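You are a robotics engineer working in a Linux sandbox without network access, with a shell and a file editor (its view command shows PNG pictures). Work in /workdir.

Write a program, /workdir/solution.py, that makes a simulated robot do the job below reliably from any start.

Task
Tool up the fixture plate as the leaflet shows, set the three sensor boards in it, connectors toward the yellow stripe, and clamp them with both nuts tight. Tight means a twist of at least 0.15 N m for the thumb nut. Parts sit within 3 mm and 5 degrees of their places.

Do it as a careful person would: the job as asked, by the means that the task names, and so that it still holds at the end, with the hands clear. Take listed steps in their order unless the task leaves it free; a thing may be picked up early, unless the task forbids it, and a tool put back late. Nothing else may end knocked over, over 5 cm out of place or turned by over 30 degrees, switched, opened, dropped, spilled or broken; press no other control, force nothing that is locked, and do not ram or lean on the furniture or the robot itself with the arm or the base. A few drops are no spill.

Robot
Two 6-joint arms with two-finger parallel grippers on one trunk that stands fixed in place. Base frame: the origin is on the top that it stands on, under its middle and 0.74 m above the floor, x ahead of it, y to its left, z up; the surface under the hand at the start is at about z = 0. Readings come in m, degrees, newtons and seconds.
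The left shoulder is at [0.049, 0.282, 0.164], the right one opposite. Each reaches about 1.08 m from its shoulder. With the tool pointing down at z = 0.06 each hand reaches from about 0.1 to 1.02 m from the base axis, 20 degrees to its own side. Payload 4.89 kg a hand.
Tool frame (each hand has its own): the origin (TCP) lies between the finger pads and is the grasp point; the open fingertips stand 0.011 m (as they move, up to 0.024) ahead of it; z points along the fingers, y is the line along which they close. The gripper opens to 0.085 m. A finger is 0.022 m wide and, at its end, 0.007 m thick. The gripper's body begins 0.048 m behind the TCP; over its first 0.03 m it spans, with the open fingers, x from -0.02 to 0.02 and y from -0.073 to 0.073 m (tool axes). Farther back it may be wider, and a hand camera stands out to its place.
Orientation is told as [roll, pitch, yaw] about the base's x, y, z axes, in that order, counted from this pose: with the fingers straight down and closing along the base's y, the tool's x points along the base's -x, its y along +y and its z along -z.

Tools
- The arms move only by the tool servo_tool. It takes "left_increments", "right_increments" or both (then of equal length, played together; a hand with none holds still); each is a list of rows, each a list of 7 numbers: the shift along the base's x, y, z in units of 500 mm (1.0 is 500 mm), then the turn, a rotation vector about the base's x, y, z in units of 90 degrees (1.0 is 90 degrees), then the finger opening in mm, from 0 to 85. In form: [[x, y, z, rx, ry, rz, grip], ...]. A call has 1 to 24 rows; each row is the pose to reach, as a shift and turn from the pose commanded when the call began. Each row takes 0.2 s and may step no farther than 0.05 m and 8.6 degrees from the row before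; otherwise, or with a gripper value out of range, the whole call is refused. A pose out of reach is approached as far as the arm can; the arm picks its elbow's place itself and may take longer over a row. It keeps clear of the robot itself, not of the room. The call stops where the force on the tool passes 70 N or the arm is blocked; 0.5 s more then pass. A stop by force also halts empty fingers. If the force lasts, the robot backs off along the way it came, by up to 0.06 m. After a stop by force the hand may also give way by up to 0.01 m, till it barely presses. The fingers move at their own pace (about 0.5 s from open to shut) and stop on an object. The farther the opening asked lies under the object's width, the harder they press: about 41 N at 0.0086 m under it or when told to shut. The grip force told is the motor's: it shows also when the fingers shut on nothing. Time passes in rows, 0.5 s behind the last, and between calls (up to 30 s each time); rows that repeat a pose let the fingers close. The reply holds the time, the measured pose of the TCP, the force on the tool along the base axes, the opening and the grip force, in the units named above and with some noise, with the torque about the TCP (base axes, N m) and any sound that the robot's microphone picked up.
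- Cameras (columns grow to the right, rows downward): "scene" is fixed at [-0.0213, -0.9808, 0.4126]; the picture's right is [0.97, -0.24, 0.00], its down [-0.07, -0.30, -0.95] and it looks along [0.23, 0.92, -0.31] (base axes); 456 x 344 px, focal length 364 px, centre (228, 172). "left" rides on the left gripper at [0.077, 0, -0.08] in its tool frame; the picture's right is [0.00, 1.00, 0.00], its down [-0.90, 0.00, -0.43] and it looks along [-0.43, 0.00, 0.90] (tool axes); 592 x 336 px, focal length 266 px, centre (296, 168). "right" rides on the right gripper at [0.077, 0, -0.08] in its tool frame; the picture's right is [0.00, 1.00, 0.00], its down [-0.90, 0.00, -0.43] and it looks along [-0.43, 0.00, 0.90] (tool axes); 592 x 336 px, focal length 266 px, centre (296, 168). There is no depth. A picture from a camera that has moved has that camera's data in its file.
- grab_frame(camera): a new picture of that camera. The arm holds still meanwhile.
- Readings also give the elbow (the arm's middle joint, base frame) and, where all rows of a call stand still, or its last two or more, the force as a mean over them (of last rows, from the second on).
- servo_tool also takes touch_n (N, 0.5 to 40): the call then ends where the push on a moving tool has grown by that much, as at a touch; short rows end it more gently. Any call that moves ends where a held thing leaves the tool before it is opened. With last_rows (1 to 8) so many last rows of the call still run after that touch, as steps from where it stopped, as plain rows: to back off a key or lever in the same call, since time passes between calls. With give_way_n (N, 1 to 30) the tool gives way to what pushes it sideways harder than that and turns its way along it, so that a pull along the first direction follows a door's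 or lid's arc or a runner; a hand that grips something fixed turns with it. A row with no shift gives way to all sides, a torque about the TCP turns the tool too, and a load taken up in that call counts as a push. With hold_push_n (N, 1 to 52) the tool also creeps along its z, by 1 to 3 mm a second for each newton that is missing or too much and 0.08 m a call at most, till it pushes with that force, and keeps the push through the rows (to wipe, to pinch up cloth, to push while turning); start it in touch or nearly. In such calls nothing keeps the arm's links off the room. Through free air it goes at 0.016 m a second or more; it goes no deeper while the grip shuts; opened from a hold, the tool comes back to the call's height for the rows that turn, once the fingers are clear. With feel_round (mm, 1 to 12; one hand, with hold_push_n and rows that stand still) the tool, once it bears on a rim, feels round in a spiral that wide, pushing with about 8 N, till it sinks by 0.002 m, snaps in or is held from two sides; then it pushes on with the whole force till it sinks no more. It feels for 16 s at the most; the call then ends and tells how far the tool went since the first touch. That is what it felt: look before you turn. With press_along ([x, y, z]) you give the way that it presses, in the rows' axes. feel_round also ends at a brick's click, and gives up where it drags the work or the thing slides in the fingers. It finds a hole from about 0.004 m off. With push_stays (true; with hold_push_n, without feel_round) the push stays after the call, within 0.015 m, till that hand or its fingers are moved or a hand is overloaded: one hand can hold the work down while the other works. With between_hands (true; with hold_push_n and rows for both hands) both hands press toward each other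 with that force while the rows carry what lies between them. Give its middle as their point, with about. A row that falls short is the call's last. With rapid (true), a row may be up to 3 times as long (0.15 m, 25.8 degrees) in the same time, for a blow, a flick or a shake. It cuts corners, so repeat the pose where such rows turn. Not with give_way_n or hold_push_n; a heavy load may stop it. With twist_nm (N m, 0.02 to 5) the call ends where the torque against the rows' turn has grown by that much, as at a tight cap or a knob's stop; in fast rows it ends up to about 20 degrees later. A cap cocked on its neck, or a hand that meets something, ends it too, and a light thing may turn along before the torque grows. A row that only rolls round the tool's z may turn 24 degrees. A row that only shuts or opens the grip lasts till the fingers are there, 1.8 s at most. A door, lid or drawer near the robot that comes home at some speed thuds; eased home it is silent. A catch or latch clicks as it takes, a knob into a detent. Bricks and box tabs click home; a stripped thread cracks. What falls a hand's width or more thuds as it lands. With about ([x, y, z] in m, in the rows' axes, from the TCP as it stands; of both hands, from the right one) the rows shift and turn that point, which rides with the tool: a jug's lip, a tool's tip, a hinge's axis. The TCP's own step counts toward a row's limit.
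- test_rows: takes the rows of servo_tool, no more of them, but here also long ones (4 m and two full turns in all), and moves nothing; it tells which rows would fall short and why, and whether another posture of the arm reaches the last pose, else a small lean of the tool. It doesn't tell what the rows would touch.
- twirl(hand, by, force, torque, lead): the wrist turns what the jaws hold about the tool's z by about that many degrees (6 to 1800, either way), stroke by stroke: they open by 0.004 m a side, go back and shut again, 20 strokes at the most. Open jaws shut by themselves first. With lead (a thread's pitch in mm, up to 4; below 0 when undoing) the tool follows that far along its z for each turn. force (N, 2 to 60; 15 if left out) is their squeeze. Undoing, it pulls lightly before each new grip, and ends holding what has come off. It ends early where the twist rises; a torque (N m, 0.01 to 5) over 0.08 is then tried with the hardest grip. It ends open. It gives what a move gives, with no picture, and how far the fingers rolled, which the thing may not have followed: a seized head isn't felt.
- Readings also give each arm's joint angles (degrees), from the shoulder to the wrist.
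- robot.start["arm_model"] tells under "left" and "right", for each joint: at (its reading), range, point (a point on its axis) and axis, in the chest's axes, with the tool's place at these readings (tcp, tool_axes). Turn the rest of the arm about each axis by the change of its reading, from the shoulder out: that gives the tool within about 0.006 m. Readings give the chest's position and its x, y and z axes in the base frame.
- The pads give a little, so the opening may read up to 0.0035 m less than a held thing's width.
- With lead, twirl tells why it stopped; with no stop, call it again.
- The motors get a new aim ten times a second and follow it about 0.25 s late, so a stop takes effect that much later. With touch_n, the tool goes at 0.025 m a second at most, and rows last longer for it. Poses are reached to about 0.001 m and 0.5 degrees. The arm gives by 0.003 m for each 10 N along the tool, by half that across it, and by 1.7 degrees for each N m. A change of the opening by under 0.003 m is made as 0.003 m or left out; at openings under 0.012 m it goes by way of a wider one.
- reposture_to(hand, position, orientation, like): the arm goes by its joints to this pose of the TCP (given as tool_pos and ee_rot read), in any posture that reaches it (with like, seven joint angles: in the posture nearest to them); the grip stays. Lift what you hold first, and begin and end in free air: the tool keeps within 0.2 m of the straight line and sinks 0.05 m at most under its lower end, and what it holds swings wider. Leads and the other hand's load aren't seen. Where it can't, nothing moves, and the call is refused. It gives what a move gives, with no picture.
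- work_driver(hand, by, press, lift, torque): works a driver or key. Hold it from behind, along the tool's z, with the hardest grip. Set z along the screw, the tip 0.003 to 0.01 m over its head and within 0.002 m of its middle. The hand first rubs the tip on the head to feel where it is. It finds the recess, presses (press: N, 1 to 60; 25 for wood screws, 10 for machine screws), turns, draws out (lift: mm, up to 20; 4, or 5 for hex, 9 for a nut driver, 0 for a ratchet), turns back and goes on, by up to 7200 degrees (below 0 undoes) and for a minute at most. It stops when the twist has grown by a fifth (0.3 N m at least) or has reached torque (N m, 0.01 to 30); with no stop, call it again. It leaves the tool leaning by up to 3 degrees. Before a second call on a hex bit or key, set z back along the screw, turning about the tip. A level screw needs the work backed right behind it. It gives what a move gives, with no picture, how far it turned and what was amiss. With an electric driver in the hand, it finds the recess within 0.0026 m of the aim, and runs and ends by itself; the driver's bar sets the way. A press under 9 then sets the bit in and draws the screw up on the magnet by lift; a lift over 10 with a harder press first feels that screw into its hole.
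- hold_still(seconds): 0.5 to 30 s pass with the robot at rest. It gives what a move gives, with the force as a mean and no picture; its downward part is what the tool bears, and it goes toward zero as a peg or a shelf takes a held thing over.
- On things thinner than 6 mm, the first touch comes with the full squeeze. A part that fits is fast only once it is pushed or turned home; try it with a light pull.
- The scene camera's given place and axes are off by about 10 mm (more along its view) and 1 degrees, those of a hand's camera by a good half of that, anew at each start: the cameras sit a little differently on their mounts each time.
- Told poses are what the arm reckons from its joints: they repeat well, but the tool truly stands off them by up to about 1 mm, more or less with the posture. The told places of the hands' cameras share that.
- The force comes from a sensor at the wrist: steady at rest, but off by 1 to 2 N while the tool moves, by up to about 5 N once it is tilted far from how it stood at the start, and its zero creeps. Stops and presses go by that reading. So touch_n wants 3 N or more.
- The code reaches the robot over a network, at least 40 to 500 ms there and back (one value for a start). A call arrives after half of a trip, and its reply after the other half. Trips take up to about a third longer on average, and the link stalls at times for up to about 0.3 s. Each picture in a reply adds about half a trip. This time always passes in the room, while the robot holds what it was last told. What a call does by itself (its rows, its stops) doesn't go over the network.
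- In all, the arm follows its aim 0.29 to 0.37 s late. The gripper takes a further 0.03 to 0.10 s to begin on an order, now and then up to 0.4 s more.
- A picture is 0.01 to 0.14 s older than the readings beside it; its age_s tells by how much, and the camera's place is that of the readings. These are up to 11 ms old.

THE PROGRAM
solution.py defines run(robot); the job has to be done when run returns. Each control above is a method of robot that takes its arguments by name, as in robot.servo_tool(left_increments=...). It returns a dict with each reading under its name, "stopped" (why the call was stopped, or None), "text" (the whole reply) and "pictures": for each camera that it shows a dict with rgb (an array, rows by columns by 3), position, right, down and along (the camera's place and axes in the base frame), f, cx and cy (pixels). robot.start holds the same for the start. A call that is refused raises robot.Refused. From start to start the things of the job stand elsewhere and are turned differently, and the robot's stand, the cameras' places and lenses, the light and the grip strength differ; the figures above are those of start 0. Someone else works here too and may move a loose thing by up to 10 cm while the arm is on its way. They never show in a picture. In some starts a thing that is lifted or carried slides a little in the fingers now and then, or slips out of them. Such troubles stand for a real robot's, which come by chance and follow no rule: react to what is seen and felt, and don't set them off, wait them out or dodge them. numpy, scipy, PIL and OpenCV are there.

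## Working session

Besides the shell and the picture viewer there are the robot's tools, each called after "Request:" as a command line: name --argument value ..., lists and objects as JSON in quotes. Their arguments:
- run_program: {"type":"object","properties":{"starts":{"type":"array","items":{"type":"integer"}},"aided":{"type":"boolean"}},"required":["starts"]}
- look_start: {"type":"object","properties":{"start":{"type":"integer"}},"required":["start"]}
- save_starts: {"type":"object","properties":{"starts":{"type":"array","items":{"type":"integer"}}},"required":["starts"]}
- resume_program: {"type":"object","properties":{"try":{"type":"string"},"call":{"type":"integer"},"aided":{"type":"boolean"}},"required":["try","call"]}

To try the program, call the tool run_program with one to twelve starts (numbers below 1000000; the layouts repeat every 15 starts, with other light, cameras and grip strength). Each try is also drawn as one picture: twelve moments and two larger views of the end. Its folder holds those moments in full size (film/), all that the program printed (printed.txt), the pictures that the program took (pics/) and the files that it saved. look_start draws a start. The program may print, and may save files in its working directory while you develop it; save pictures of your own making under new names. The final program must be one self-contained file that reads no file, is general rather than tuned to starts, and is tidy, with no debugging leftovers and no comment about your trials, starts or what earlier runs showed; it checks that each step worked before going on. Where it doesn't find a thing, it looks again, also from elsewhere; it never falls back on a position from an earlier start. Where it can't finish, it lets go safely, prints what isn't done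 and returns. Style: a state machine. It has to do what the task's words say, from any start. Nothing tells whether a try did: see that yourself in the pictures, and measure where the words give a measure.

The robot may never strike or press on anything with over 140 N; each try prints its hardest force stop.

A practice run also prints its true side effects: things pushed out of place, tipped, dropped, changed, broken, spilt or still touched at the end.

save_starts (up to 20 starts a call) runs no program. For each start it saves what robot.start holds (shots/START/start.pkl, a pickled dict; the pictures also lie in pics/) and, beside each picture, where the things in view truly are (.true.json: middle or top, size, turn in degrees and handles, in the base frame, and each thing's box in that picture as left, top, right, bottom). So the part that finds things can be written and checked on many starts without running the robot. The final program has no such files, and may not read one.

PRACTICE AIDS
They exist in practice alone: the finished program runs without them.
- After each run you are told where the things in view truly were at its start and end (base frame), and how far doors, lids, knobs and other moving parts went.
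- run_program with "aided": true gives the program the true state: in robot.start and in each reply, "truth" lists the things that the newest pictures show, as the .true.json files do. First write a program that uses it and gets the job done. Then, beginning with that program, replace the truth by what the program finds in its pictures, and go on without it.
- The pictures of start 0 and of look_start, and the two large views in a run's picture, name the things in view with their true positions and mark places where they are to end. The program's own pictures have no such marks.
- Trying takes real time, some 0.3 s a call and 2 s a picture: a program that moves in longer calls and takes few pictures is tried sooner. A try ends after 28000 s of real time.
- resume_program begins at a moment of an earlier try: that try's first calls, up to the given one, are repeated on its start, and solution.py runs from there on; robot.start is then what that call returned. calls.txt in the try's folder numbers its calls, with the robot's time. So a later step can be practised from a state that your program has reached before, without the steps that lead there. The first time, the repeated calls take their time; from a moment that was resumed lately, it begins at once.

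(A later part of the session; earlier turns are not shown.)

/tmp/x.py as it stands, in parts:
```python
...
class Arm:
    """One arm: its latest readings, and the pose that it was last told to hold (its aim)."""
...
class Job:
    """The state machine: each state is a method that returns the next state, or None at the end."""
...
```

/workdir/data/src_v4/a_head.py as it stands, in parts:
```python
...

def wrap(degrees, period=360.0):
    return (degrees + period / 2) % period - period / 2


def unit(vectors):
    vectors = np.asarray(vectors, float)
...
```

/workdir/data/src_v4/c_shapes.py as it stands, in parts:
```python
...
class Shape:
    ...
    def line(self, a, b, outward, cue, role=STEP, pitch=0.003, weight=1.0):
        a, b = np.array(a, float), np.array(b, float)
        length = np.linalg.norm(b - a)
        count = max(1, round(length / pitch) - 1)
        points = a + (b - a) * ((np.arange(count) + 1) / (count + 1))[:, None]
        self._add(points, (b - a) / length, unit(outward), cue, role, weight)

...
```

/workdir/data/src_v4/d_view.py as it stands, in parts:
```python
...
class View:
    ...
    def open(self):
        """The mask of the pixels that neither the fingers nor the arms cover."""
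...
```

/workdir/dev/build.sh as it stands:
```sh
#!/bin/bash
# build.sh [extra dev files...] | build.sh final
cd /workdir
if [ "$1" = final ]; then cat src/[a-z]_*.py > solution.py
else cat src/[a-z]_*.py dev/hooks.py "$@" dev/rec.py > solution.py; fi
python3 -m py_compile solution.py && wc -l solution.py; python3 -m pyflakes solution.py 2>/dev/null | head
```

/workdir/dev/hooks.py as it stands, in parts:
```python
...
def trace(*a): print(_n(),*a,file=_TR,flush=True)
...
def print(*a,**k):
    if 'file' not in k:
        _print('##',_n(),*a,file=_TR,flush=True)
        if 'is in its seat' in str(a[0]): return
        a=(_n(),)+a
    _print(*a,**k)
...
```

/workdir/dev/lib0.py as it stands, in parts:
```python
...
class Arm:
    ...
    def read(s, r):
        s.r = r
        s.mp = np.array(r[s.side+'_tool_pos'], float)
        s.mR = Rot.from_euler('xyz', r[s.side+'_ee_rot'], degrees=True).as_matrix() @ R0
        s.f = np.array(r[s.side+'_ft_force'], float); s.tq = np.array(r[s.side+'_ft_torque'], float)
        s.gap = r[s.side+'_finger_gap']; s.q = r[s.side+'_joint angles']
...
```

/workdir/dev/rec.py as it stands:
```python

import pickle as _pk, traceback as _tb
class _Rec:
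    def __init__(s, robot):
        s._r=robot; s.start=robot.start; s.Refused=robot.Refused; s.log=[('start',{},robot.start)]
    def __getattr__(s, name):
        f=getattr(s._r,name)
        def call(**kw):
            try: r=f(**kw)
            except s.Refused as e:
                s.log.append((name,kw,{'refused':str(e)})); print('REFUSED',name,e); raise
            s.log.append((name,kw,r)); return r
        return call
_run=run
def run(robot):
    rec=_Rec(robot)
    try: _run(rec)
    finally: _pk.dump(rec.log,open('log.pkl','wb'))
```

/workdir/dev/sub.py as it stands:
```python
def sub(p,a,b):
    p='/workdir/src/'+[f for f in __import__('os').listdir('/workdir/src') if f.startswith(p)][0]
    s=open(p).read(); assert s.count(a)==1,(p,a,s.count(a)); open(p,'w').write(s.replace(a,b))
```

```bash
cd /workdir; cat >> dev/hooks.py <<'E'

_note=Arm.note
def _nt(self,reply):
    self.force=np.array(reply[self.side+'_ft_force']); return _note(self,reply)
Arm.note=_nt
_ht=Job.holds_twist
def _hts(self,seated):
    n=len(self.robot.log); r=_ht(self,seated); s=self.arm.side
    trace('    twist',r,self.robot.log[n-1][2].get('fingers rolled'),self.robot.log[n-1][2].get('stopped'),'grip',max(x[2][s+'_grasp_force'] for x in self.robot.log[n:]),*[int(round(100*x[2][s+'_ft_torque'][2])) for x in self.robot.log[n:]]); return r
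Job.holds_twist=_hts
E
python3 - <<'E'
exec(open('/workdir/dev/sub.py').read())
sub('a','''def wrap(degrees, period=360.0):
    return (degrees + period / 2) % period - period / 2


''','')
E
grep -n "wrap(" src/* | head; grep -n "deviation" src/* dev/*.py | head; echo 'def wrap(degrees, period=360.0): return (degrees + period / 2) % period - period / 2' >> dev/env.py; dev/build.sh final; python3 dev/lint.py; cat src/d_view.py
```

```text
src/a_head.py:100:    """Standard deviations of a pose: shift (one or three values), lean and spin (degrees)."""
src/d_view.py:214:    The deviation tells how far the pose may lie from the expected one, in the base's axes or
src/d_view.py:221:    def __init__(self, shape, start, views, deviation, widths=(6, 4, 2.5, 2), others=(), expected=None, pivot=None):
src/d_view.py:226:        prior, frame = at_pivot.T @ np.diag(1 / np.asarray(deviation) ** 2) @ at_pivot, start
src/d_view.py:243:        self.deviation = np.sqrt(np.diag(np.linalg.inv(self.information + prior)))
src/h_find.py:108:def settle(kind, starts, views, deviation, others):
src/h_find.py:111:        return max((Fit(SHAPES[kind], frame, views, deviation, (4, 3, 2, 1.5), others) for frame in frames),
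src/k_locate.py:102:    def refined(self, guess, deviation):
src/k_locate.py:104:        fit = Fit(self.shape, guess, views, deviation, (4, 3, 2, 1.5), self.others, pivot=pose(apply(guess, self.shape.middle)))
src/l_see.py:38:    deviation = spread((0.7 * MM, 0.7 * MM, 0.15 * MM), 0.04, 0.15)
2520 solution.py
unused local along box 279
unused local shape __init__ 730
unused local others __init__ 730
unused local scale __init__ 730
unused local mount errors 777
unused local place errors 777
unused local free carve 952
unused local count heights 974
unused local points room_for 1052
unused local leans identify 1258
unused local spread_of partner_grips 1448
unused local without things 1502
unused local kind loose 1511
unused local near neighbours 1519
unused local kind open_seats 1524
unused local arms picks 1610
unused local skin meetings 1696
unused local between meetings 1696
unused local skin take_hold 2106
unused local arms plan 2310
unused local method plan 2310
unused globals []
unused attrs {'deviation'}
unknown attrs {'width', 'way_out', '_replace', '__dict__', 'cost'}
long lines Counter({120: 38, 130: 26, 140: 3}) 2520

# --------------------------------------------------------------------------------------
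# Pictures, and fitting shapes to them
# --------------------------------------------------------------------------------------

class View:
    """A hand camera's picture with the pose and the opening that the hand had."""

    TABLE_TONE = np.float32([0.75, 1.0, 1.23])
    FAINT = 4.0

    def __init__(self, picture, arm, tool, gap, robot_bulk=None):
        self.rgb = np.asarray(picture["rgb"])
        self.smooth = cv2.GaussianBlur(self.rgb.astype(np.float32), (0, 0), 0.6)
        self.focal, self.centre = picture["f"], np.array([picture["cx"], picture["cy"]]) - 0.5
        self.arm, self.tool, self.gap, self.robot_bulk = arm, tool, gap, robot_bulk
        self.fingers = finger_shape(round(gap / MM))
        some = self.smooth[::4, ::4].reshape(-1, 3)
        bluish = some[(some[:, 2] > 1.12 * some[:, 0]) & (some[:, 2] > 50)]
        if len(bluish) > 0.15 * len(some):
            arm.table_colour = np.median(bluish, axis=0)
        self.balance = self.TABLE_TONE / arm.table_colour

    def forget(self):
        """Drops what was worked out from the camera's place on the hand."""
        for name in ("colours", "open"):
            self.__dict__.pop(name, None)

    def colours(self):
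        """Masks of the colours of the table and of the parts, judged against the table's tone."""
        red, green, blue = np.moveaxis(self.smooth * self.balance + 0.02, 2, 0)
        table = ((blue > 1.30 * red) & (green > 0.42) & (blue > 1.06 * green)
                 & (np.abs(green ** 2 / (red * blue) - 1.08) < 0.2))
        masks = {"table": table,
                 "red": (red > 1.55 * green) & (red > 1.5 * blue) & (red > 0.2),
                 "yellow": (red > 1.7 * blue) & (green > 1.45 * blue) & (red > 0.95 * green) & (red < 1.5 * green) & (red > 0.45),
                 "green": (green > 1.15 * red) & (green > 1.12 * blue) & (green > 0.2)}
        plain = ~(table | masks["red"] | masks["yellow"] | masks["green"])
        masks["pale"], masks["dark"] = plain & (green > 0.85), plain & (green <= 0.85)
        return {name: mask & self.open for name, mask in masks.items()}

    def fill(self, kind):
        """The mask of the pixels that a part of that kind could cover, with its holes and marks."""
        grey = self.colours["pale"] | self.colours["dark"]
        light = grey & (self.smooth[..., 1] * self.balance[1] > 0.6)
        mask = {"pin": light, "nut": light, "bar": grey, "block": self.colours["red"], "board": self.colours["green"],
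                "sleeve": self.colours["yellow"]}[kind]
        return cv2.morphologyEx(mask.astype(np.uint8), cv2.MORPH_CLOSE, disc(6)) & self.open

    def open(self):
        """The mask of the pixels that neither the fingers nor the arms cover."""
        mask = np.ones(self.rgb.shape[:2], np.uint8)
        for low, high in self.fingers.boxes[:-1]:
            corners = self.project(apply(self.tool, Shape.corners(low, high)))[0]
            cv2.fillConvexPoly(mask, cv2.convexHull(corners.round().astype(np.int32)), 0)
        if self.robot_bulk is not None:
            centres, radii = self.robot_bulk
            for pixel, depth, radius in zip(*self.project(centres), radii):
                if depth > 1.5 * radius and np.abs(pixel).max() < 1000:
                    cv2.circle(mask, pixel.round().astype(int).tolist(), round(1.15 * radius * self.focal / depth), 0, -1)
        return mask.astype(bool)

    def covered(self, plate):
        """The mask of the pixels that show the plate."""
        mask, (low, high) = np.zeros(self.rgb.shape[:2], np.uint8), PLATE.boxes[0]
        points = apply(plate, Shape.corners(low - 0.002, high + 0.001, 12))
        pixels, depth = self.project(points)
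        if (depth > 0.02).any():
            cv2.fillConvexPoly(mask, cv2.convexHull(pixels[depth > 0.02].round().astype(np.int32)), 1)
        return mask.astype(bool)

    @property
    def camera(self):
        return self.tool @ self.arm.mount

    @functools.lru_cache(maxsize=6)
    def slopes(self):
        return [cv2.Sobel(self.smooth, cv2.CV_32F, 1 - k, k, ksize=3) / 8 for k in (0, 1)]

    def grain(self, blur):
        """The direction of the edge at each pixel as the cosine and sine of twice its angle, 0 where there is none."""
        x, y = self.slopes()
        cosine, sine, power = (cv2.GaussianBlur(product.mean(axis=2), (0, 0), blur) for product in (x * x - y * y, 2 * x * y, x * x + y * y))
        return np.dstack([cosine, sine]) / (power + self.FAINT ** 2)[..., None]

    def crests(self):
        return cv2.morphologyEx(self.smooth @ np.float32(BRIGHTER), cv2.MORPH_TOPHAT, np.ones((5, 5))) / 2

    def project(self, points):
        """Pixels and depths of points."""
        local = apply(inverse(self.camera), points)
        depth = np.maximum(local[..., 2], 1e-4)
        return local[..., :2] / depth[..., None] * self.focal + self.centre, depth

    def on_level(self, pixels, height):
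        """Where the sight lines through pixels meet a level plane."""
        camera, pixels = self.camera, np.asarray(pixels, float)
        rays = np.concatenate([(pixels - self.centre) / self.focal, np.ones(pixels.shape[:-1] + (1,))], axis=-1)
        rays = rays @ camera[:3, :3].T
        return camera[:3, 3] + rays * ((height - camera[2, 3]) / np.minimum(rays[..., 2], -1e-3))[..., None]

    def within(self, pixels, border=3.0):
        size = np.array(self.rgb.shape[1::-1])
        return ((pixels >= border) & (pixels <= size - 1 - border)).all(axis=-1)

    def shows(self, points, others=()):
        """Which points lie in the picture, behind neither a finger nor one of the other things."""
        seen = self.within(self.project(points)[0])
        for shape, frame in ((self.fingers, self.tool), *others):
            back = inverse(frame)
            seen &= ~shape.hides(apply(back, self.camera[:3, 3]), apply(back, points))
        return seen

    def sample(self, pixels, image=None):
        pixels = np.asarray(pixels, np.float32)
        return cv2.remap(self.smooth if image is None else image, pixels[..., 0], pixels[..., 1],
                         cv2.INTER_LINEAR if image is not None else cv2.INTER_CUBIC, borderMode=cv2.BORDER_REPLICATE)


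def edge_response(slopes, cues):
    """How well colour slopes across an edge agree with its cue."""
    cued, light = (slopes * cues).sum(axis=-1), np.abs(slopes @ BRIGHTER)
    by_hue = cued + np.clip(3 * cued, 0.0, light)
    unknown = light + 0.5 * np.abs(slopes @ OFF_GREY)
    return np.select([~cues.any(axis=-1), np.abs(cues.sum(axis=-1)) < 0.1], [unknown, by_hue], cued)


def edges_in_view(view, shape, frame, others=()):
    """A shape's edge points that a picture shows, their pixels and their outward normals."""
    eye = view.camera[:3, 3]
    edges, outward = shape.edges_from(apply(inverse(frame), eye))
    points, outward = apply(frame, edges[:, :3]), outward @ frame[:3, :3].T
    pixels, depth = view.project(points)
    margin, lift = outward * (depth * 2.5 / view.focal)[:, None], unit(eye - points) * MM
    seen = view.shows(points + margin + lift, others) & view.shows(points - margin + lift, others)
    return edges[seen], pixels[seen], unit(view.project(points[seen] + 1e-4 * outward[seen])[0] - pixels[seen])


def slide(views, shape, frame, reach, others=(), most=100):
    """Slides a shape over its level by up to reach to where its edges fit the pictures best.

    Returns a score from 0 to 1 and the pose.
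    """
    step = max(min(view.project(frame[:3, 3])[1] / view.focal for view in views), reach / 30)
    shifts = np.arange(-math.ceil(reach / step), math.ceil(reach / step) + 1, dtype=np.float32) * step
    scores, total = np.zeros((len(shifts), len(shifts))), 3.0
    for view in views:
        edges, pixels, normals = edges_in_view(view, shape, frame, others)
        if len(edges) < 4:
            continue
        some = some_of(range(len(edges)), most)
        edges, pixels, normals = edges[some], pixels[some, None, None], normals[some].astype(np.float32)
        by_x, by_y = [(view.project(apply(frame, edges[:, :3]) + MM * axis)[0][:, None, None] - pixels) / MM for axis in np.eye(3)[:2]]
        places = (pixels + by_x * shifts[:, None, None] + by_y * shifts[:, None]).reshape(len(edges), -1, 2)
        slopes = sum(view.sample(places, view.slopes()[k]) * normals[:, k, None, None] for k in (0, 1))
        response = edge_response(slopes, edges[:, None, 9:12].astype(np.float32))
        ridge = edges[:, 12] == Shape.RIDGE
        if ridge.any():
            response[ridge] = view.sample(places[ridge], view.crests)
        scores += (edges[:, 13] @ np.tanh(np.maximum(response, 0.0) / 15.0)).reshape(scores.shape)
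        total += edges[:, 13].sum()
    row, column = np.unravel_index(scores.argmax(), scores.shape)
    return float(scores.max() / total), pose((shifts[row], shifts[column], 0.0)) @ frame


class Matches:
    """A shape's edge points, each with the strongest fitting edge in a picture near it."""

    STEP = 0.25

    def __init__(self, view, shape, frame, width, others=()):
        self.view = view
        self.edges, pixels, self.normals = edges_in_view(view, shape, frame, others)
        self.found, self.strength = pixels, np.zeros(len(pixels))
        if len(pixels):
            self._search(pixels, width)

    def _search(self, pixels, width):
        pad = 8
        offsets = np.arange(-round(width / self.STEP) - pad, round(width / self.STEP) + pad + 1) * self.STEP
        profile = self.view.sample(pixels[:, None] + self.normals[:, None] * offsets[None, :, None])
        slopes = (profile[:, pad + 2:2 - pad] - profile[:, pad - 2:-pad - 2]) / (4 * self.STEP)
        crests = (2 * profile[:, pad:-pad] - profile[:, 2 * pad - 1:-1] - profile[:, 1:1 - 2 * pad]) @ BRIGHTER / 4
        response = np.where(self.edges[:, 12:13] == Shape.RIDGE, crests,
                            edge_response(slopes, self.edges[:, None, 9:12]))
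        offsets, middle = offsets[pad:-pad], response[:, 1:-1]
        peaks = np.where((middle >= response[:, :-2]) & (middle > response[:, 2:]), middle, 0.0)
        best = (peaks * (1 - 0.5 * (offsets[1:-1] / width) ** 2)).argmax(axis=1)
        rows = np.arange(len(best))
        a, b, c = response[rows, best], response[rows, best + 1], response[rows, best + 2]
        offset = offsets[best + 1] + self.STEP * np.clip(0.5 * (a - c) / np.minimum(a - 2 * b + c, -1e-6), -1, 1)
        self.found, self.strength = pixels + self.normals * offset[:, None], np.maximum(peaks[rows, best], 0.0)

    def errors(self, frame):
        """Pixel errors of the edge points, and their derivatives by a nudge of the pose."""
        points, camera = apply(frame, self.edges[:, :3]), self.view.camera
        pixels, depth = self.view.project(points)
        plane = (pixels - self.view.centre) / self.view.focal
        slope = np.column_stack([self.normals, -(self.normals * plane).sum(axis=1)])
        slope = slope @ camera[:3, :3].T * (self.view.focal / depth)[:, None]
        errors = ((pixels - self.found) * self.normals).sum(axis=1)
        return errors, np.hstack([slope, np.cross(points - frame[:3, 3], slope)])

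    def trust(self, errors, scale):
        return np.clip((self.strength - 2.0) / 5.0, 0.0, 1.0) / (1 + (errors / scale) ** 2) ** 2


class Fit:
    """A shape's pose refined on pictures.

    The deviation tells how far the pose may lie from the expected one, in the base's axes or
    in those of a pivot. frame is the pose, information what the pictures tell about it, support
    the share of the edge points in sight that found their edge and count the number that did.
    """

    PIXEL_NOISE = 0.6

    def __init__(self, shape, start, views, deviation, widths=(6, 4, 2.5, 2), others=(), expected=None, pivot=None):
        expected = start if expected is None else expected
        pivot = pose(expected[:3, 3]) if pivot is None else pivot
        at_pivot = np.kron(np.eye(2), pivot[:3, :3].T)
        at_pivot[:3, 3:] = pivot[:3, :3].T @ np.cross(np.eye(3), pivot[:3, 3] - expected[:3, 3]).T
        prior, frame = at_pivot.T @ np.diag(1 / np.asarray(deviation) ** 2) @ at_pivot, start
        for width in widths:
            self.matches = [Matches(view, shape, frame, width, others) for view in views]
            weights = np.concatenate([m.edges[:, 13] for m in self.matches])
            for scale in (width, width / 2, width / 2.5):
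                results = [m.errors(frame) for m in self.matches]
                errors, slopes = np.concatenate([r[0] for r in results]), np.vstack([r[1] for r in results])
                trust = np.concatenate([m.trust(r[0], scale) for m, r in zip(self.matches, results)])
                weighted = slopes.T * trust * weights / self.PIXEL_NOISE ** 2
                self.information = weighted @ slopes
                pull = weighted @ errors + prior @ difference(frame, expected)
                frame = nudged(frame, -np.linalg.solve(self.information + prior, pull))
        self.frame = frame
        self.hits = np.concatenate([m.trust(m.errors(frame)[0], 1.5) for m in self.matches])
        self.edges = np.vstack([m.edges for m in self.matches])
        self.count = float(self.hits.sum())
        self.support = float(self.hits @ weights / max(weights.sum(), 1.0))
        self.deviation = np.sqrt(np.diag(np.linalg.inv(self.information + prior)))


def calibrate(arm, views, plate):
    """Finds how the camera sits on the hand from views of the plate; returns the plate's pose.

    Returns None if too few of the views show the plate.
    """
    nominal = arm.mount
    reading_noise = np.diag(spread(0.25 * MM, 0.07) ** 2)
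    prior = np.concatenate([spread(6 * MM, 0.6), spread((0.1, 0.1, 0.4 * MM), 0.06, 30.0)])
    state = np.zeros(12)
    for reach, depths, fewest in ((0.030, (-0.015, -0.005, 0.005, 0.015), 2), (0.010, (0.0,), 3), (0.004, (0.0,), 4)):
        sightings = []
        for view in views:
            starts = [pose(depth * view.camera[:3, 2]) @ nudged(plate, state[6:]) for depth in depths]
            start = max((slide([view], PLATE, start, reach) for start in starts), key=lambda found: found[0])[1]
            fit = Fit(PLATE, start, [view], spread(10 * MM, 0.5, 3.0), (8, 6, 4, 3, 2))
            if fit.support > 0.65 and fit.count > 60:
                noise = np.linalg.inv(fit.information + np.eye(6)) + reading_noise
                sightings.append((view, inverse(view.camera) @ fit.frame, np.linalg.cholesky(np.linalg.inv(noise)).T))
        if len(sightings) < fewest:
            arm.mount = nominal
            return None

        def errors(x):
            mount, place = nudged(nominal, x[:6]), nudged(plate, x[6:])
            return np.concatenate([w @ difference(v.tool @ mount @ seen, place) for v, seen, w in sightings] + [x / prior])

        weights = np.ones(6 * len(sightings) + 12)
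        for _ in range(6):
            now = errors(state)
            slopes = np.column_stack([(errors(state + 1e-6 * e) - now) / 1e-6 for e in np.eye(12)])
            state = state - np.linalg.lstsq(slopes * weights[:, None], now * weights, rcond=None)[0]
            misfits = np.linalg.norm(errors(state)[:-12].reshape(-1, 6), axis=1)
            weights[:-12] = np.repeat(1 / np.maximum(1.0, misfits / 5), 6)
        arm.mount = nudged(nominal, state[:6])
    return nudged(plate, state[6:])
```

```bash
cd /workdir; python3 - <<'E'
exec(open('/workdir/dev/sub.py').read())
sub('d','''        self.deviation = np.sqrt(np.diag(np.linalg.inv(self.information + prior)))
''','')
import glob
for f in sorted(glob.glob('src/*.py')):
    s=open(f).read().rstrip('\n')+'\n'
    if not f.endswith('a_head.py'): s='\n\n'+s.lstrip('\n')
    open(f,'w').write(s)
E
dev/build.sh final; cp solution.py data/before_wrap.py; awk 'length>120{print FILENAME":"FNR":"$0}' src/*.py | sed 's/^src\///; s/_[a-z]*\.py//'
```

```text
2518 solution.py
c:103:        quarters = sum(self.contains(edges[:, :3] + sign * 0.4 * MM * way).astype(int) for way in around for sign in (-1, 1))
c:179:            for r, z in [(r, z) for r in steps(0.0, radius)[:-1] for z in (z0, z1)] + [(radius, z) for z in steps(z0, z1)]:
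c:181:                groups.append(np.column_stack([centre[0] + r * np.cos(angles), centre[1] + r * np.sin(angles), z + 0 * angles]))
d:38:                 "yellow": (red > 1.7 * blue) & (green > 1.45 * blue) & (red > 0.95 * green) & (red < 1.5 * green) & (red > 0.45),
d:63:                    cv2.circle(mask, pixel.round().astype(int).tolist(), round(1.15 * radius * self.focal / depth), 0, -1)
d:86:        cosine, sine, power = (cv2.GaussianBlur(product.mean(axis=2), (0, 0), blur) for product in (x * x - y * y, 2 * x * y, x * x + y * y))
d:157:        by_x, by_y = [(view.project(apply(frame, edges[:, :3]) + MM * axis)[0][:, None, None] - pixels) / MM for axis in np.eye(3)[:2]]
d:270:            return np.concatenate([w @ difference(v.tool @ mount @ seen, place) for v, seen, w in sightings] + [x / prior])
f:121:            self.grown[margin] = [cv2.dilate(grid, disc(margin / CELL)) for grid in (self.heights, np.uint8(self.brims))]
g:45:        gaps += [gap(points, 0.0, *bulk) + 0.015 for bulk in (balls(1, 3), (far_centres[far_links > 0], far_radii[far_links > 0]))]
g:97:        for height in np.arange(max(lowest, 0.14), CEILING, 0.06) if detour else np.arange(lowest, max(lowest + MM, CEILING), 0.015):
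h:21:            middle, sides, angle = cv2.minAreaRect(view.on_level(contour[:, 0], PLATE_TOP)[:, :2].astype(np.float32) / MM)
h:27:                fit = Fit(PLATE, slide([view], PLATE, start, 0.010)[1], [view], spread(10 * MM, 0.5, 3.0), (8, 6, 4, 3, 2))
h:71:        found.append((float(best[row, column]), *(GRID_ORIGIN + CELL * np.array([row, column])), float(yaws[row, column])))
h:104:    ranked = sorted((slide(views[:4], shape, start, 0.009, others, 60) for start in starts), key=lambda found: -found[0])
h:126:        for response, x, y, yaw in patches(np.minimum(1.0, share * (1.7 if kind == "board" else 1.0)), OUTLINES[kind], area, count + 2):
i:18:            + [Seat("block", flat(side * 0.0475, y, 0, 90 + 90 * side), DOWEL_HEIGHT) for y in SLOTS for side in (-1, 1)]
i:86:    "block": [((0, 0, 0.003), (0, 180), 0.060, 0)] + [((0, y, 0.003), (90, 270), 0.026, 5 + abs(y) / MM) for y in (0, -0.012, 0.012)],
i:131:                    touching = [shape.contains(apply(tool, pad + (0, side * (width / 2 - 0.0012), tip))) for side in (-1, 1)]
i:175:        self.explained |= footprint(self.things(), 0.005) | footprint([(part.shape, part.frame) for part in propped], 0.016)
i:180:        """For rows of points: how far they reach in under the plate's rim or a foot's brim; below 0 where they do not."""
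i:218:        return any(part.kind == kind and part not in without and np.linalg.norm(part.middle - middle) < 0.010 for part in self.parts)
i:223:        return [part for part in self.loose() if part not in parts and near[cells_of(apply(part.frame, part.shape.skin(0.008)))].any()]
i:234:                    and min(angle_between(frame, twin) for twin in twins(kind, place)) < (11.0 if kind in ROUND else 3.5)):
j:58:        return not any(arm is other and distance(tool, bad) < 0.012 and angle_between(tool, bad) < 10 for other, bad in self.refused)
j:81:            frames = twins(part.kind, nudged(part.frame @ pose(part.shape.middle), spread(0.0, 0.0, skew)) @ pose(-part.shape.middle))
j:90:            paths = ((way, straight(tool, pose(way) @ tool, 0.006) + straight(pose(way) @ tool, pose(way + 0.03 * part.up) @ tool, 0.01))
j:92:            return next((way for way, path in paths if hand_clears(path, pick.grip.width, self.relief, 0.002, 0.001).all()), None)
j:99:            if tight is None or not hand_clears(way_in, pick.opening, self.relief, 0.002, 0.001).all() or way_out(pick) is None:
j:108:        openings, costs = clearances([frame @ grip.tool for frame, _, _ in places], grip.width, self.relief) if places else ((), ())
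j:109:        options = [Goal(frame, seat, opening, cost + more) for (frame, seat, cost), opening, more in zip(places, openings, costs) if opening]
j:143:        costs = (np.maximum(0.0, 0.33 - from_bases) + np.maximum(0.0, far - 0.80) + np.maximum(0.0, 0.12 - tall[cells_of(spots)])
j:177:                if (hand_clears(ways_off, WIDE, self.relief, 0.03).all() and room_for(arm, ways_off[3:], self.relief, True).all()
k:29:                cv2.polylines(weight, list(np.stack([pixels - along, pixels + along], axis=1).round().astype(np.int32)), False, 0, 2)
k:44:        found = view.sample(local[..., :2] * (np.float32(view.focal) / local[..., 2:]) + np.float32(view.centre), self.grain(view, blur))
k:47:        return np.array([ways[0] @ found[..., 0] + ways[1] @ found[..., 1], found[..., 2].sum(axis=0)]) * len(edges) / len(some)
k:66:        return np.any([points[:, 2] < 0.0] + [shape.contains(apply(inverse(frame), points)) for shape, frame in self.others], axis=0)
k:91:            if len(kept) < count and not any(upward == same and distance(frame, other) < 0.008 and angle_between(frame, other) < 35
k:104:        fit = Fit(self.shape, guess, views, deviation, (4, 3, 2, 1.5), self.others, pivot=pose(apply(guess, self.shape.middle)))
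k:126:        earlier = [] if self.bonus(frame) > 0 else best_views(self.world.first_views, self.kind, frame, self.others[:1], 5)
k:133:            tiles = np.unique(np.floor((places - places.min(axis=0)) / self.TILE), axis=0, return_inverse=True)[1].ravel()
k:142:        found += [self.refined(frame, spread(MM, 0.5)) for frame in seats if area[cells_of(apply(frame, self.shape.middle))]]
k:165:        return plain_twin(self.kind, max(ranked, key=lambda pair: pair[0] * pair[1].evidence * abs(pair[1].agreement) ** 0.5)[1].frame)
l:27:    start = max((slide(views, part.shape, lying @ turn("z", spin), 0.006, others) for spin in spins), key=lambda found: found[0])[1]
l:28:    best = Fit(part.shape, start, views, spread((0.004, 0.004, 0.1 * MM), 0.05, 0.05 if part.kind in ROUND else 6.0), (4, 3, 2, 1.5), others)
l:80:    deviation = spread((0.7 * MM, 0.7 * MM, 0.005), 0.5 if part.kind in ROUND else 2.0, 0.05 if part.kind in ROUND else 2.0)
l:82:    fits += [Fit(shape, raised(place, height), [view], deviation, (4, 3, 2, 1.5), others, place) for height in (0.0, 0.004, 0.008)]
l:83:    best = max((fit for fit in fits if fit is fits[0] or fit.frame[2, 3] > place[2, 3] - 0.003), key=lambda fit: fit.support)
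l:85:    return best.support > 0.4 and np.hypot(*off[:2]) < 0.0025 and off[2] < 0.0028 and angle_between(best.frame, place) < 3.5
z:41:                state = None if state == self.finish else self.finish if self.setbacks > 2 * MOST_SETBACKS else self.recover
z:75:        for (back, lean), arm, more in itertools.product(ways, (self.arm, self.arm.other), (0, 180, 90, -90, 45, -135, -45, 135)):
z:76:            if len(views) < (min(count, 3) if back else count) and self.go(arm, arm.viewing(point, reach + back, yaw + more, lean)):
z:83:                or any(sits(self.world, part, part.frame, closer) for closer in self.look_around(part.middle, 0.17, 2, 90.0)))
z:116:        return -0.004 < height < 0.002 or (height < self.goal.seat.entry and sits(self.world, self.part, self.goal.frame, self.arm.look()))
z:243:            views = [view for y in (-0.09, 0.09) for view in self.look_around(apply(world.plate, (0, y, 0)), 0.24, 4, 40.0 * rounds, 35.0)]
z:245:        leads = [(found.evidence + locator.bonus(found.frame), Part(kind, found.frame)) for found in locator.sightings(area, 8)]
z:249:        leads.sort(key=lambda lead: -lead[0] / (1 + 2 * sum(np.linalg.norm(lead[1].middle - point) < 0.02 for point in self.dead_ends)))
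z:257:        views = self.look_around(part.middle, reach, 3, yaw, 28.0) + self.look_around(part.middle, reach, 2, yaw + 90.0, 0.0)
z:276:        """Finds what is lost, clears the plate of strays, checks the work so far, and else takes the leaflet's next step."""
z:330:        return self.grasp if distance(shift @ tool, tool) < 0.004 and angle_between(shift @ tool, tool) < 5.0 else self.choose
z:373:            self.lower(raised(target, seat.entry * (part.kind == "nut")), 5.0 if part.kind == "board" else 8.0, beyond=0.007)
z:428:        if not (met and self.holding() and self.take_hold(Pick(taker, self.part, frame, grip, taker.opening, None, 0.0))):
z:439:        stances = [upward for upward in STANCES[part.kind] if lean_of(stance(part.kind, upward) @ grip.tool) < MOST_LEAN]
z:440:        goals = (goal for upward in stances for goal in itertools.islice(planner.places_aside(arm, grip, arm.tool, upward), 10))
z:448:        self.goal = Goal(raised(arm.tool @ self.held, -apply(arm.tool, arm.load)[:, 2].min()), None, self.pick.opening, 0.0)
z:479:            ways = ((arm, goal) for arm in (self.arm, self.arm.other) for goal in itertools.islice(planner.seats(arm, grip, arm.aim), 3))
z:498:        print("Not done: " + ", ".join(f"{count} x {what}" for what, count in undone.items()) if undone else "The job is done.")
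```

```bash
cd /workdir; cat > dev/wrapper.py <<'E'
"""Wraps long lines of src/*.py at the shallowest sensible place."""
import glob,tokenize,io,re
LIM=120
def once(src,ln):
    lines=src.split('\n'); line=lines[ln-1]
    toks=list(tokenize.generate_tokens(io.StringIO(src).readline)); stack=[]; cands=[]; depth0=None; prev=None
    for t in toks:
        if t.start[0]>ln: break
        if t.start[0]==ln and t.type in(tokenize.OP,tokenize.NAME,tokenize.NUMBER,tokenize.STRING):
            if depth0 is None: depth0=len(stack)
            else:
                pr={'for':0,'or':1,'and':1.5,'if':1,'else':1.2,'+':3,'|':3,'&':3,'<':3.5,'@':4,'/':4.2,'*':4.2}.get(t.string)
                if prev.string==',': pr=2
                if pr is not None and line[t.start[1]-1]==' ': cands.append((len(stack),pr,t.start[1],stack[-1] if stack else None))
        if t.type==tokenize.OP:
            if t.string in '([{': stack.append(t.end[1])
            elif t.string in ')]}': stack.pop()
        prev=t
    best=None
    for d,pr,col,ind in cands:
        if d==0:
            m=re.match(r'(\s*(?:return |if |[\w\., \[\]]+ [|+]?= ))',line)
            if not m or col<=m.end() or pr==2: continue
            body=line[m.end():]; colon=':' if line.lstrip().startswith('if ') else ''
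            first=m.group(1)+'('+line[m.end():col].rstrip(); second=' '*(m.end()+1+4*bool(colon))+line[col:len(line)-len(colon)]+')'+colon
        else: first=line[:col].rstrip(); second=' '*ind+line[col:]
        if max(len(first),len(second))>LIM: continue
        score=d*4+pr+abs(len(first.strip())-len(second.strip()))/60
        if best is None or score<best[0]: best=(score,first,second)
    if best is None: return None
    lines[ln-1:ln]=best[1:]; print(*best[1:],sep='\n'); return '\n'.join(lines)
for f in sorted(glob.glob('/workdir/src/*.py')):
    s=open(f).read()
    for ln in reversed([i+1 for i,l in enumerate(s.split('\n')) if len(l)>LIM]):
        n=once(s,ln)
        if n is None: print('MANUAL',f,ln,s.split('\n')[ln-1])
        else: s=n
    open(f,'w').write(s)
E
python3 dev/wrapper.py; dev/build.sh final; python3 -c "
import ast
print(ast.dump(ast.parse(open('solution.py').read()))==ast.dump(ast.parse(open('data/before_wrap.py').read())))"
```

```text
                groups.append(np.column_stack([centre[0] + r * np.cos(angles),
                                               centre[1] + r * np.sin(angles), z + 0 * angles]))
            for r, z in [(r, z) for r in steps(0.0, radius)[:-1]
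                         for z in (z0, z1)] + [(radius, z) for z in steps(z0, z1)]:
        quarters = sum(self.contains(edges[:, :3] + sign * 0.4 * MM * way).astype(int)
                       for way in around for sign in (-1, 1))
            return np.concatenate([w @ difference(v.tool @ mount @ seen, place) for v, seen, w in sightings]
                                  + [x / prior])
        by_x, by_y = [(view.project(apply(frame, edges[:, :3]) + MM * axis)[0][:, None, None] - pixels) / MM
                      for axis in np.eye(3)[:2]]
        cosine, sine, power = (cv2.GaussianBlur(product.mean(axis=2), (0, 0), blur)
                               for product in (x * x - y * y, 2 * x * y, x * x + y * y))
                    cv2.circle(mask, pixel.round().astype(int).tolist(),
                               round(1.15 * radius * self.focal / depth), 0, -1)
                 "yellow": (red > 1.7 * blue) & (green > 1.45 * blue)
                 & (red > 0.95 * green) & (red < 1.5 * green) & (red > 0.45),
            self.grown[margin] = [cv2.dilate(grid, disc(margin / CELL))
                                  for grid in (self.heights, np.uint8(self.brims))]
        for height in np.arange(max(lowest, 0.14), CEILING,
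                                0.06) if detour else np.arange(lowest, max(lowest + MM, CEILING), 0.015):
        gaps += [gap(points, 0.0, *bulk) + 0.015
                 for bulk in (balls(1, 3), (far_centres[far_links > 0], far_radii[far_links > 0]))]
        for response, x, y, yaw in patches(np.minimum(1.0, share * (1.7 if kind == "board" else 1.0)),
                                           OUTLINES[kind], area, count + 2):
    ranked = sorted((slide(views[:4], shape, start, 0.009, others, 60) for start in starts),
                    key=lambda found: -found[0])
        found.append((float(best[row, column]),
                      *(GRID_ORIGIN + CELL * np.array([row, column])), float(yaws[row, column])))
                fit = Fit(PLATE, slide([view], PLATE, start, 0.010)[1],
                          [view], spread(10 * MM, 0.5, 3.0), (8, 6, 4, 3, 2))
            middle, sides, angle = cv2.minAreaRect(view.on_level(contour[:, 0], PLATE_TOP)[:, :2].astype(np.float32)
                                                   / MM)
                    and min(angle_between(frame, twin) for twin in twins(kind, place))
                < (11.0 if kind in ROUND else 3.5)):
        return [part for part in self.loose() if part not in parts
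                and near[cells_of(apply(part.frame, part.shape.skin(0.008)))].any()]
        return any(part.kind == kind and part not in without and np.linalg.norm(part.middle - middle) < 0.010
                   for part in self.parts)
MANUAL /workdir/src/i_world.py 180         """For rows of points: how far they reach in under the plate's rim or a foot's brim; below 0 where they do not."""
        self.explained |= (footprint(self.things(), 0.005)
                           | footprint([(part.shape, part.frame) for part in propped], 0.016))
                    touching = [shape.contains(apply(tool, pad + (0, side * (width / 2 - 0.0012), tip)))
                                for side in (-1, 1)]
    "block": [((0, 0, 0.003), (0, 180), 0.060, 0)]
                 + [((0, y, 0.003), (90, 270), 0.026, 5 + abs(y) / MM) for y in (0, -0.012, 0.012)],
            + [Seat("block", flat(side * 0.0475, y, 0, 90 + 90 * side), DOWEL_HEIGHT)
               for y in SLOTS for side in (-1, 1)]
                if (hand_clears(ways_off, WIDE, self.relief, 0.03).all()
                    and room_for(arm, ways_off[3:], self.relief, True).all()
        costs = (np.maximum(0.0, 0.33 - from_bases) + np.maximum(0.0, far - 0.80)
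                 + np.maximum(0.0, 0.12 - tall[cells_of(spots)])
        options = [Goal(frame, seat, opening, cost + more)
                   for (frame, seat, cost), opening, more in zip(places, openings, costs) if opening]
        openings, costs = (clearances([frame @ grip.tool for frame, _, _ in places], grip.width, self.relief)
                           if places else ((), ()))
            if (tight is None or not hand_clears(way_in, pick.opening, self.relief, 0.002, 0.001).all()
                    or way_out(pick) is None):
            return next((way for way, path in paths
                         if hand_clears(path, pick.grip.width, self.relief, 0.002, 0.001).all()), None)
            paths = ((way, straight(tool, pose(way) @ tool, 0.006)
                      + straight(pose(way) @ tool, pose(way + 0.03 * part.up) @ tool, 0.01))
            frames = twins(part.kind, nudged(part.frame @ pose(part.shape.middle), spread(0.0, 0.0, skew))
                           @ pose(-part.shape.middle))
        return not any(arm is other and distance(tool, bad) < 0.012 and angle_between(tool, bad) < 10
                       for other, bad in self.refused)
        return plain_twin(self.kind, max(ranked, key=lambda pair: pair[0]
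                                         * pair[1].evidence * abs(pair[1].agreement) ** 0.5)[1].frame)
        found += [self.refined(frame, spread(MM, 0.5))
                  for frame in seats if area[cells_of(apply(frame, self.shape.middle))]]
            tiles = np.unique(np.floor((places - places.min(axis=0)) / self.TILE),
                              axis=0, return_inverse=True)[1].ravel()
        earlier = ([] if self.bonus(frame) > 0
                   else best_views(self.world.first_views, self.kind, frame, self.others[:1], 5))
        fit = Fit(self.shape, guess, views, deviation, (4, 3, 2, 1.5),
                  self.others, pivot=pose(apply(guess, self.shape.middle)))
            if (len(kept) < count
                    and not any(upward == same and distance(frame, other) < 0.008 and angle_between(frame, other) < 3):
        return np.any([points[:, 2] < 0.0]
                      + [shape.contains(apply(inverse(frame), points)) for shape, frame in self.others], axis=0)
        return (np.array([ways[0] @ found[..., 0] + ways[1] @ found[..., 1], found[..., 2].sum(axis=0)])
                * len(edges) / len(some))
        found = view.sample(local[..., :2] * (np.float32(view.focal) / local[..., 2:]) + np.float32(view.centre),
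                            self.grain(view, blur))
                cv2.polylines(weight, list(np.stack([pixels - along, pixels + along], axis=1).round().astype(np.int32)),
                              False, 0, 2)
    return (best.support > 0.4 and np.hypot(*off[:2]) < 0.0025
            and off[2] < 0.0028 and angle_between(best.frame, place) < 3.5)
    best = max((fit for fit in fits if fit is fits[0] or fit.frame[2, 3] > place[2, 3] - 0.003),
               key=lambda fit: fit.support)
    fits += [Fit(shape, raised(place, height), [view], deviation, (4, 3, 2, 1.5), others, place)
             for height in (0.0, 0.004, 0.008)]
    deviation = spread((0.7 * MM, 0.7 * MM, 0.005), 0.5
                       if part.kind in ROUND else 2.0, 0.05 if part.kind in ROUND else 2.0)
    best = Fit(part.shape, start, views,
               spread((0.004, 0.004, 0.1 * MM), 0.05, 0.05 if part.kind in ROUND else 6.0), (4, 3, 2, 1.5), others)
    start = max((slide(views, part.shape, lying @ turn("z", spin), 0.006, others) for spin in spins),
                key=lambda found: found[0])[1]
        print("Not done: " + ", ".join(f"{count} x {what}" for what, count in undone.items())
              if undone else "The job is done.")
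            ways = ((arm, goal) for arm in (self.arm, self.arm.other)
                    for goal in itertools.islice(planner.seats(arm, grip, arm.aim), 3))
        self.goal = Goal(raised(arm.tool @ self.held, -apply(arm.tool, arm.load)[:, 2].min()),
                         None, self.pick.opening, 0.0)
        goals = (goal for upward in stances
                 for goal in itertools.islice(planner.places_aside(arm, grip, arm.tool, upward), 10))
        stances = [upward for upward in STANCES[part.kind]
                   if lean_of(stance(part.kind, upward) @ grip.tool) < MOST_LEAN]
        if not (met and self.holding()
                and self.take_hold(Pick(taker, self.part, frame, grip, taker.opening, None, 0.0))):
            self.lower(raised(target, seat.entry * (part.kind == "nut")), 5.0
                       if part.kind == "board" else 8.0, beyond=0.007)
        return (self.grasp if distance(shift @ tool, tool) < 0.004
                and angle_between(shift @ tool, tool) < 5.0 else self.choose)
MANUAL /workdir/src/z_main.py 276         """Finds what is lost, clears the plate of strays, checks the work so far, and else takes the leaflet's next step."""
        views = (self.look_around(part.middle, reach, 3, yaw, 28.0)
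                 + self.look_around(part.middle, reach, 2, yaw + 90.0, 0.0))
        leads.sort(key=lambda lead: -lead[0]
                   / (1 + 2 * sum(np.linalg.norm(lead[1].middle - point) < 0.02 for point in self.dead_ends)))
        leads = [(found.evidence + locator.bonus(found.frame), Part(kind, found.frame))
                 for found in locator.sightings(area, 8)]
            views = [view for y in (-0.09, 0.09)
                     for view in self.look_around(apply(world.plate, (0, y, 0)), 0.24, 4, 40.0 * rounds, 35.0)]
        return (-0.004 < height < 0.002
                or (height < self.goal.seat.entry and sits(self.world, self.part, self.goal.frame, self.arm.look())))
                or any(sits(self.world, part, part.frame, closer)
                       for closer in self.look_around(part.middle, 0.17, 2, 90.0)))
            if (len(views) < (min(count, 3) if back else count)
                    and self.go(arm, arm.viewing(point, reach + back, yaw + more, lean))):
        for (back, lean), arm, more in itertools.product(ways, (self.arm, self.arm.other),
                                                         (0, 180, 90, -90, 45, -135, -45, 135)):
                state = (None if state == self.finish else self.finish
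                         if self.setbacks > 2 * MOST_SETBACKS else self.recover)  File "solution.py", line 1888
    and not any(upward == same and distance(frame, other) < 0.008 and angle_between(frame, other) < 3):
                                                                                                      ^
SyntaxError: invalid syntax
Traceback (most recent call last):
  File "<string>", line 3, in <module>
    print(ast.dump(ast.parse(open('solution.py').read()))==ast.dump(ast.parse(open('data/before_wrap.py').read())))
                   ~~~~~~~~~^^^^^^^^^^^^^^^^^^^^^^^^^^^^
SyntaxError: invalid syntax
```

```bash
cd /workdir; grep -n -A3 "if (len(kept) < count" src/k_locate.py; grep -n -A2 "if len(kept) < count" data/before_wrap.py; grep -n -B3 -A4 "hand_clears(ways_off" src/j_plan.py; grep -n -B2 -A3 "and min(angle_between(frame, twin)" src/i_world.py; cat src/l_see.py; sed -n 150,185p src/k_locate.py
```

```text
95:            if (len(kept) < count
96-                    and not any(upward == same and distance(frame, other) < 0.008 and angle_between(frame, other) < 3):
97-                                             for _, same, other in kept):
98-                kept.append((score, upward, frame))
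1851:            if len(kept) < count and not any(upward == same and distance(frame, other) < 0.008 and angle_between(frame, other) < 35
1852-                                             for _, same, other in kept):
1853-                kept.append((score, upward, frame))
182-            for goal in self._goals(arm, grip, places, start):
183-                tools = [backed(goal.frame @ partner.tool, length) for length in (0.0, STAND_OFF / 2, STAND_OFF)]
184-                ways_off = tools + [backed(goal.frame @ grip.tool, length) for length in (0.0, STAND_OFF)]
185:                if (hand_clears(ways_off, WIDE, self.relief, 0.03).all()
186-                    and room_for(arm, ways_off[3:], self.relief, True).all()
187-                        and tightness(arm.other, tools, self.relief) == 0):
188-                    yield goal._replace(partner=partner)
189-
238-            off = frame[:3, 3] - place[:3, 3]
239-            if (np.hypot(*off[:2]) < 0.003 and -0.004 < off[2] < 0.003 + seat.entry * (kind == "nut")
240:                    and min(angle_between(frame, twin) for twin in twins(kind, place))
241-                < (11.0 if kind in ROUND else 3.5)):
242-                return seat
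243-        return None


# --------------------------------------------------------------------------------------
# Measuring one part from near by
# --------------------------------------------------------------------------------------

CONVINCING = 0.55


def measure_loose(world, part, views):
    """The pose of an upright board, or of another part upright on the table, at about its known place, or None.

    A single view is not trusted to tell where along its length the bar lies.
    """
    others, best = world.things(part), None
    if part.upward != UPRIGHT or (part.kind != "board" and (part.frame[2, 3] > 0.003 or tilt_of(part.frame) > 3.0)):
        return None
    if part.kind == "board":
        start = slide(views, part.shape, part.frame, 0.006, others)[1]
        best = settle("board", [start, part.frame], views, freedom("board", 0.004), others)
        if abs(best.frame[2, 3]) > 0.003 or tilt_of(best.frame) > 3.0:
            return best.frame if best.support > 0.8 * CONVINCING else None
    lying = part.frame if best is None else levelled(best.frame, 0.0)
    if part.kind == "bar" and len(views) > 1:
        lying = Locator(world, "bar", views, (part,)).lengthwise(lying)
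    spins = (0,) if part.kind in ROUND or best is not None else (-1, 0, 1) if part.kind == "bar" else (-4, 0, 4)
    start = max((slide(views, part.shape, lying @ turn("z", spin), 0.006, others) for spin in spins),
                key=lambda found: found[0])[1]
    best = Fit(part.shape, start, views,
               spread((0.004, 0.004, 0.1 * MM), 0.05, 0.05 if part.kind in ROUND else 6.0), (4, 3, 2, 1.5), others)
    if best.support < CONVINCING * (0.8 if part.kind == "board" else 1.0):
        return None
    if part.kind == "bar" and len(views) == 1:
        return best.frame @ pose((0.0, (inverse(best.frame) @ part.frame)[1, 3], 0.0))
    return best.frame


def plate_offset(world, view, others):
    """How far the plate shows from its known pose in a view: the arm's error in that posture."""
    deviation = spread((0.7 * MM, 0.7 * MM, 0.15 * MM), 0.04, 0.15)
    fit = Fit(PLATE, view.arm.plate, [view], deviation, (4, 3, 2), others[1:])
    return levelled(fit.frame, PLATE_TOP) @ inverse(world.plate)


def pinch(gap):
    """The middle of where the pads press on a part, in the tool's axes."""
    return pose((0.0, 0.0, fingertip(gap) - 0.0055))


def swing(gap, degrees):
    """A held part's turn about the line between the pads, in the tool's axes."""
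    return pinch(gap) @ turn("y", degrees) @ inverse(pinch(gap))


def measure_held(part, held, view, height_known=False):
    """A part's pose in the tool's axes.

    One picture cannot tell a shift along the tool's x from a slide along its z. A small offset
    is taken as the former; a large one as the latter, unless a touch has told the height.
    """
    def fit(x, z, pitch, changes):
        deviation = np.append(np.array([x, 0.1, z]) * MM, np.radians([0.1, pitch, 0.3]))
        return max((Fit(SHAPES_OVER_PLATE[part.kind], view.tool @ change @ held, [view], deviation, (5, 3, 2, 1.5),
                        expected=view.tool @ held, pivot=view.tool @ pinch(view.gap)) for change in changes),
                   key=lambda found: found.support)

    steps, pitch = np.arange(-0.006, 0.0091, 0.003), 0.7 if part.kind in ROUND else 4.0
    swings = [swing(view.gap, degrees) for degrees in range(-16, 17, 4) if degrees and part.kind not in ROUND]
    if height_known:
        best = fit(3.0, 0.3, pitch, [pose((step, 0, 0)) for step in steps[:-1]] + swings)
    else:
        best, slid = fit(0.8, 0.4, 0.5, [pose()]), fit(0.5, 5.0, pitch, [pose((0, 0, step)) for step in steps] + swings)
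        if slid.support > best.support + 0.1 or abs((inverse(view.tool) @ slid.frame - held)[2, 3]) > 0.002:
            best = slid
    return inverse(view.tool) @ best.frame if best.support > 0.4 else held


def sits(world, part, place, view):
    """Whether a view shows the part in that place on the plate."""
    shape, others = SHAPES_OVER_PLATE[part.kind], world.things(part)
    place = plate_offset(world, view, others + [(shape, place)]) @ place
    deviation = spread((0.7 * MM, 0.7 * MM, 0.005), 0.5
                       if part.kind in ROUND else 2.0, 0.05 if part.kind in ROUND else 2.0)
    fits = [Fit(shape, place, [view], np.minimum(deviation, spread(0.7 * MM, 2.0)), (4, 3, 2, 1.5), others)]
    fits += [Fit(shape, raised(place, height), [view], deviation, (4, 3, 2, 1.5), others, place)
             for height in (0.0, 0.004, 0.008)]
    best = max((fit for fit in fits if fit is fits[0] or fit.frame[2, 3] > place[2, 3] - 0.003),
               key=lambda fit: fit.support)
    off = difference(best.frame, place)
    return (best.support > 0.4 and np.hypot(*off[:2]) < 0.0025
            and off[2] < 0.0028 and angle_between(best.frame, place) < 3.5)
        found += [self.refined(frame, spread(MM, 0.5))
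                  for frame in seats if area[cells_of(apply(frame, self.shape.middle))]]
        for sighting in sorted(found, key=lambda found: -found.evidence - self.bonus(found.frame)):
            middle = apply(sighting.frame, self.shape.middle)
            alone = all(np.linalg.norm(apply(other.frame, self.shape.middle) - middle) >= apart for other in kept)
            if len(kept) < most and sighting.agreement > 0.22 and alone and self.possible(sighting.frame):
                kept.append(sighting)
        return kept

    def resting(self, frame):
        """The sighting near a pose that has the part lie level on the table or the plate, unless it is in a seat."""
        part = Part(self.kind, plain_twin(self.kind, frame))
        if self.world.seat_at(self.kind, part.frame):
            return self.refined(frame, spread(0.1 * MM, 0.05))
        lying = stance(self.kind, part.upward)
        level = flat(*part.middle[:2], PLATE_TOP * part.on_plate, yaw_of(part.frame @ inverse(lying))) @ lying
        return self.refined(level, spread((0.002, 0.002, 0.1 * MM), 0.05, 5.0))

    def pose_near(self, point):
        """The pose of the part near a point, or None. Poses at rest are preferred."""
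        found = self.sightings(around(point, 0.022), 5, 0.0)
        ranked = [(0.8, sighting) for sighting in found] + [(1.0, self.resting(sighting.frame)) for sighting in found]
        if not found or max(sighting.agreement for sighting in found) < (0.29 if self.kind in ("pin", "nut") else 0.5):
            return None
        return plain_twin(self.kind, max(ranked, key=lambda pair: pair[0]
                                         * pair[1].evidence * abs(pair[1].agreement) ** 0.5)[1].frame)

    def still_at(self, frame):
        """Whether the views show the part within a few millimetres of a pose, as far as they show that place."""
        shifts = np.array(list(itertools.product(range(-2, 3), range(-2, 3), [0]))) * MM
        total, count = sum(self.matched(view, frame, 1.0, shifts, self.others) for view in self.views)
        return bool((total >= self.CHANCE * count).any())
```

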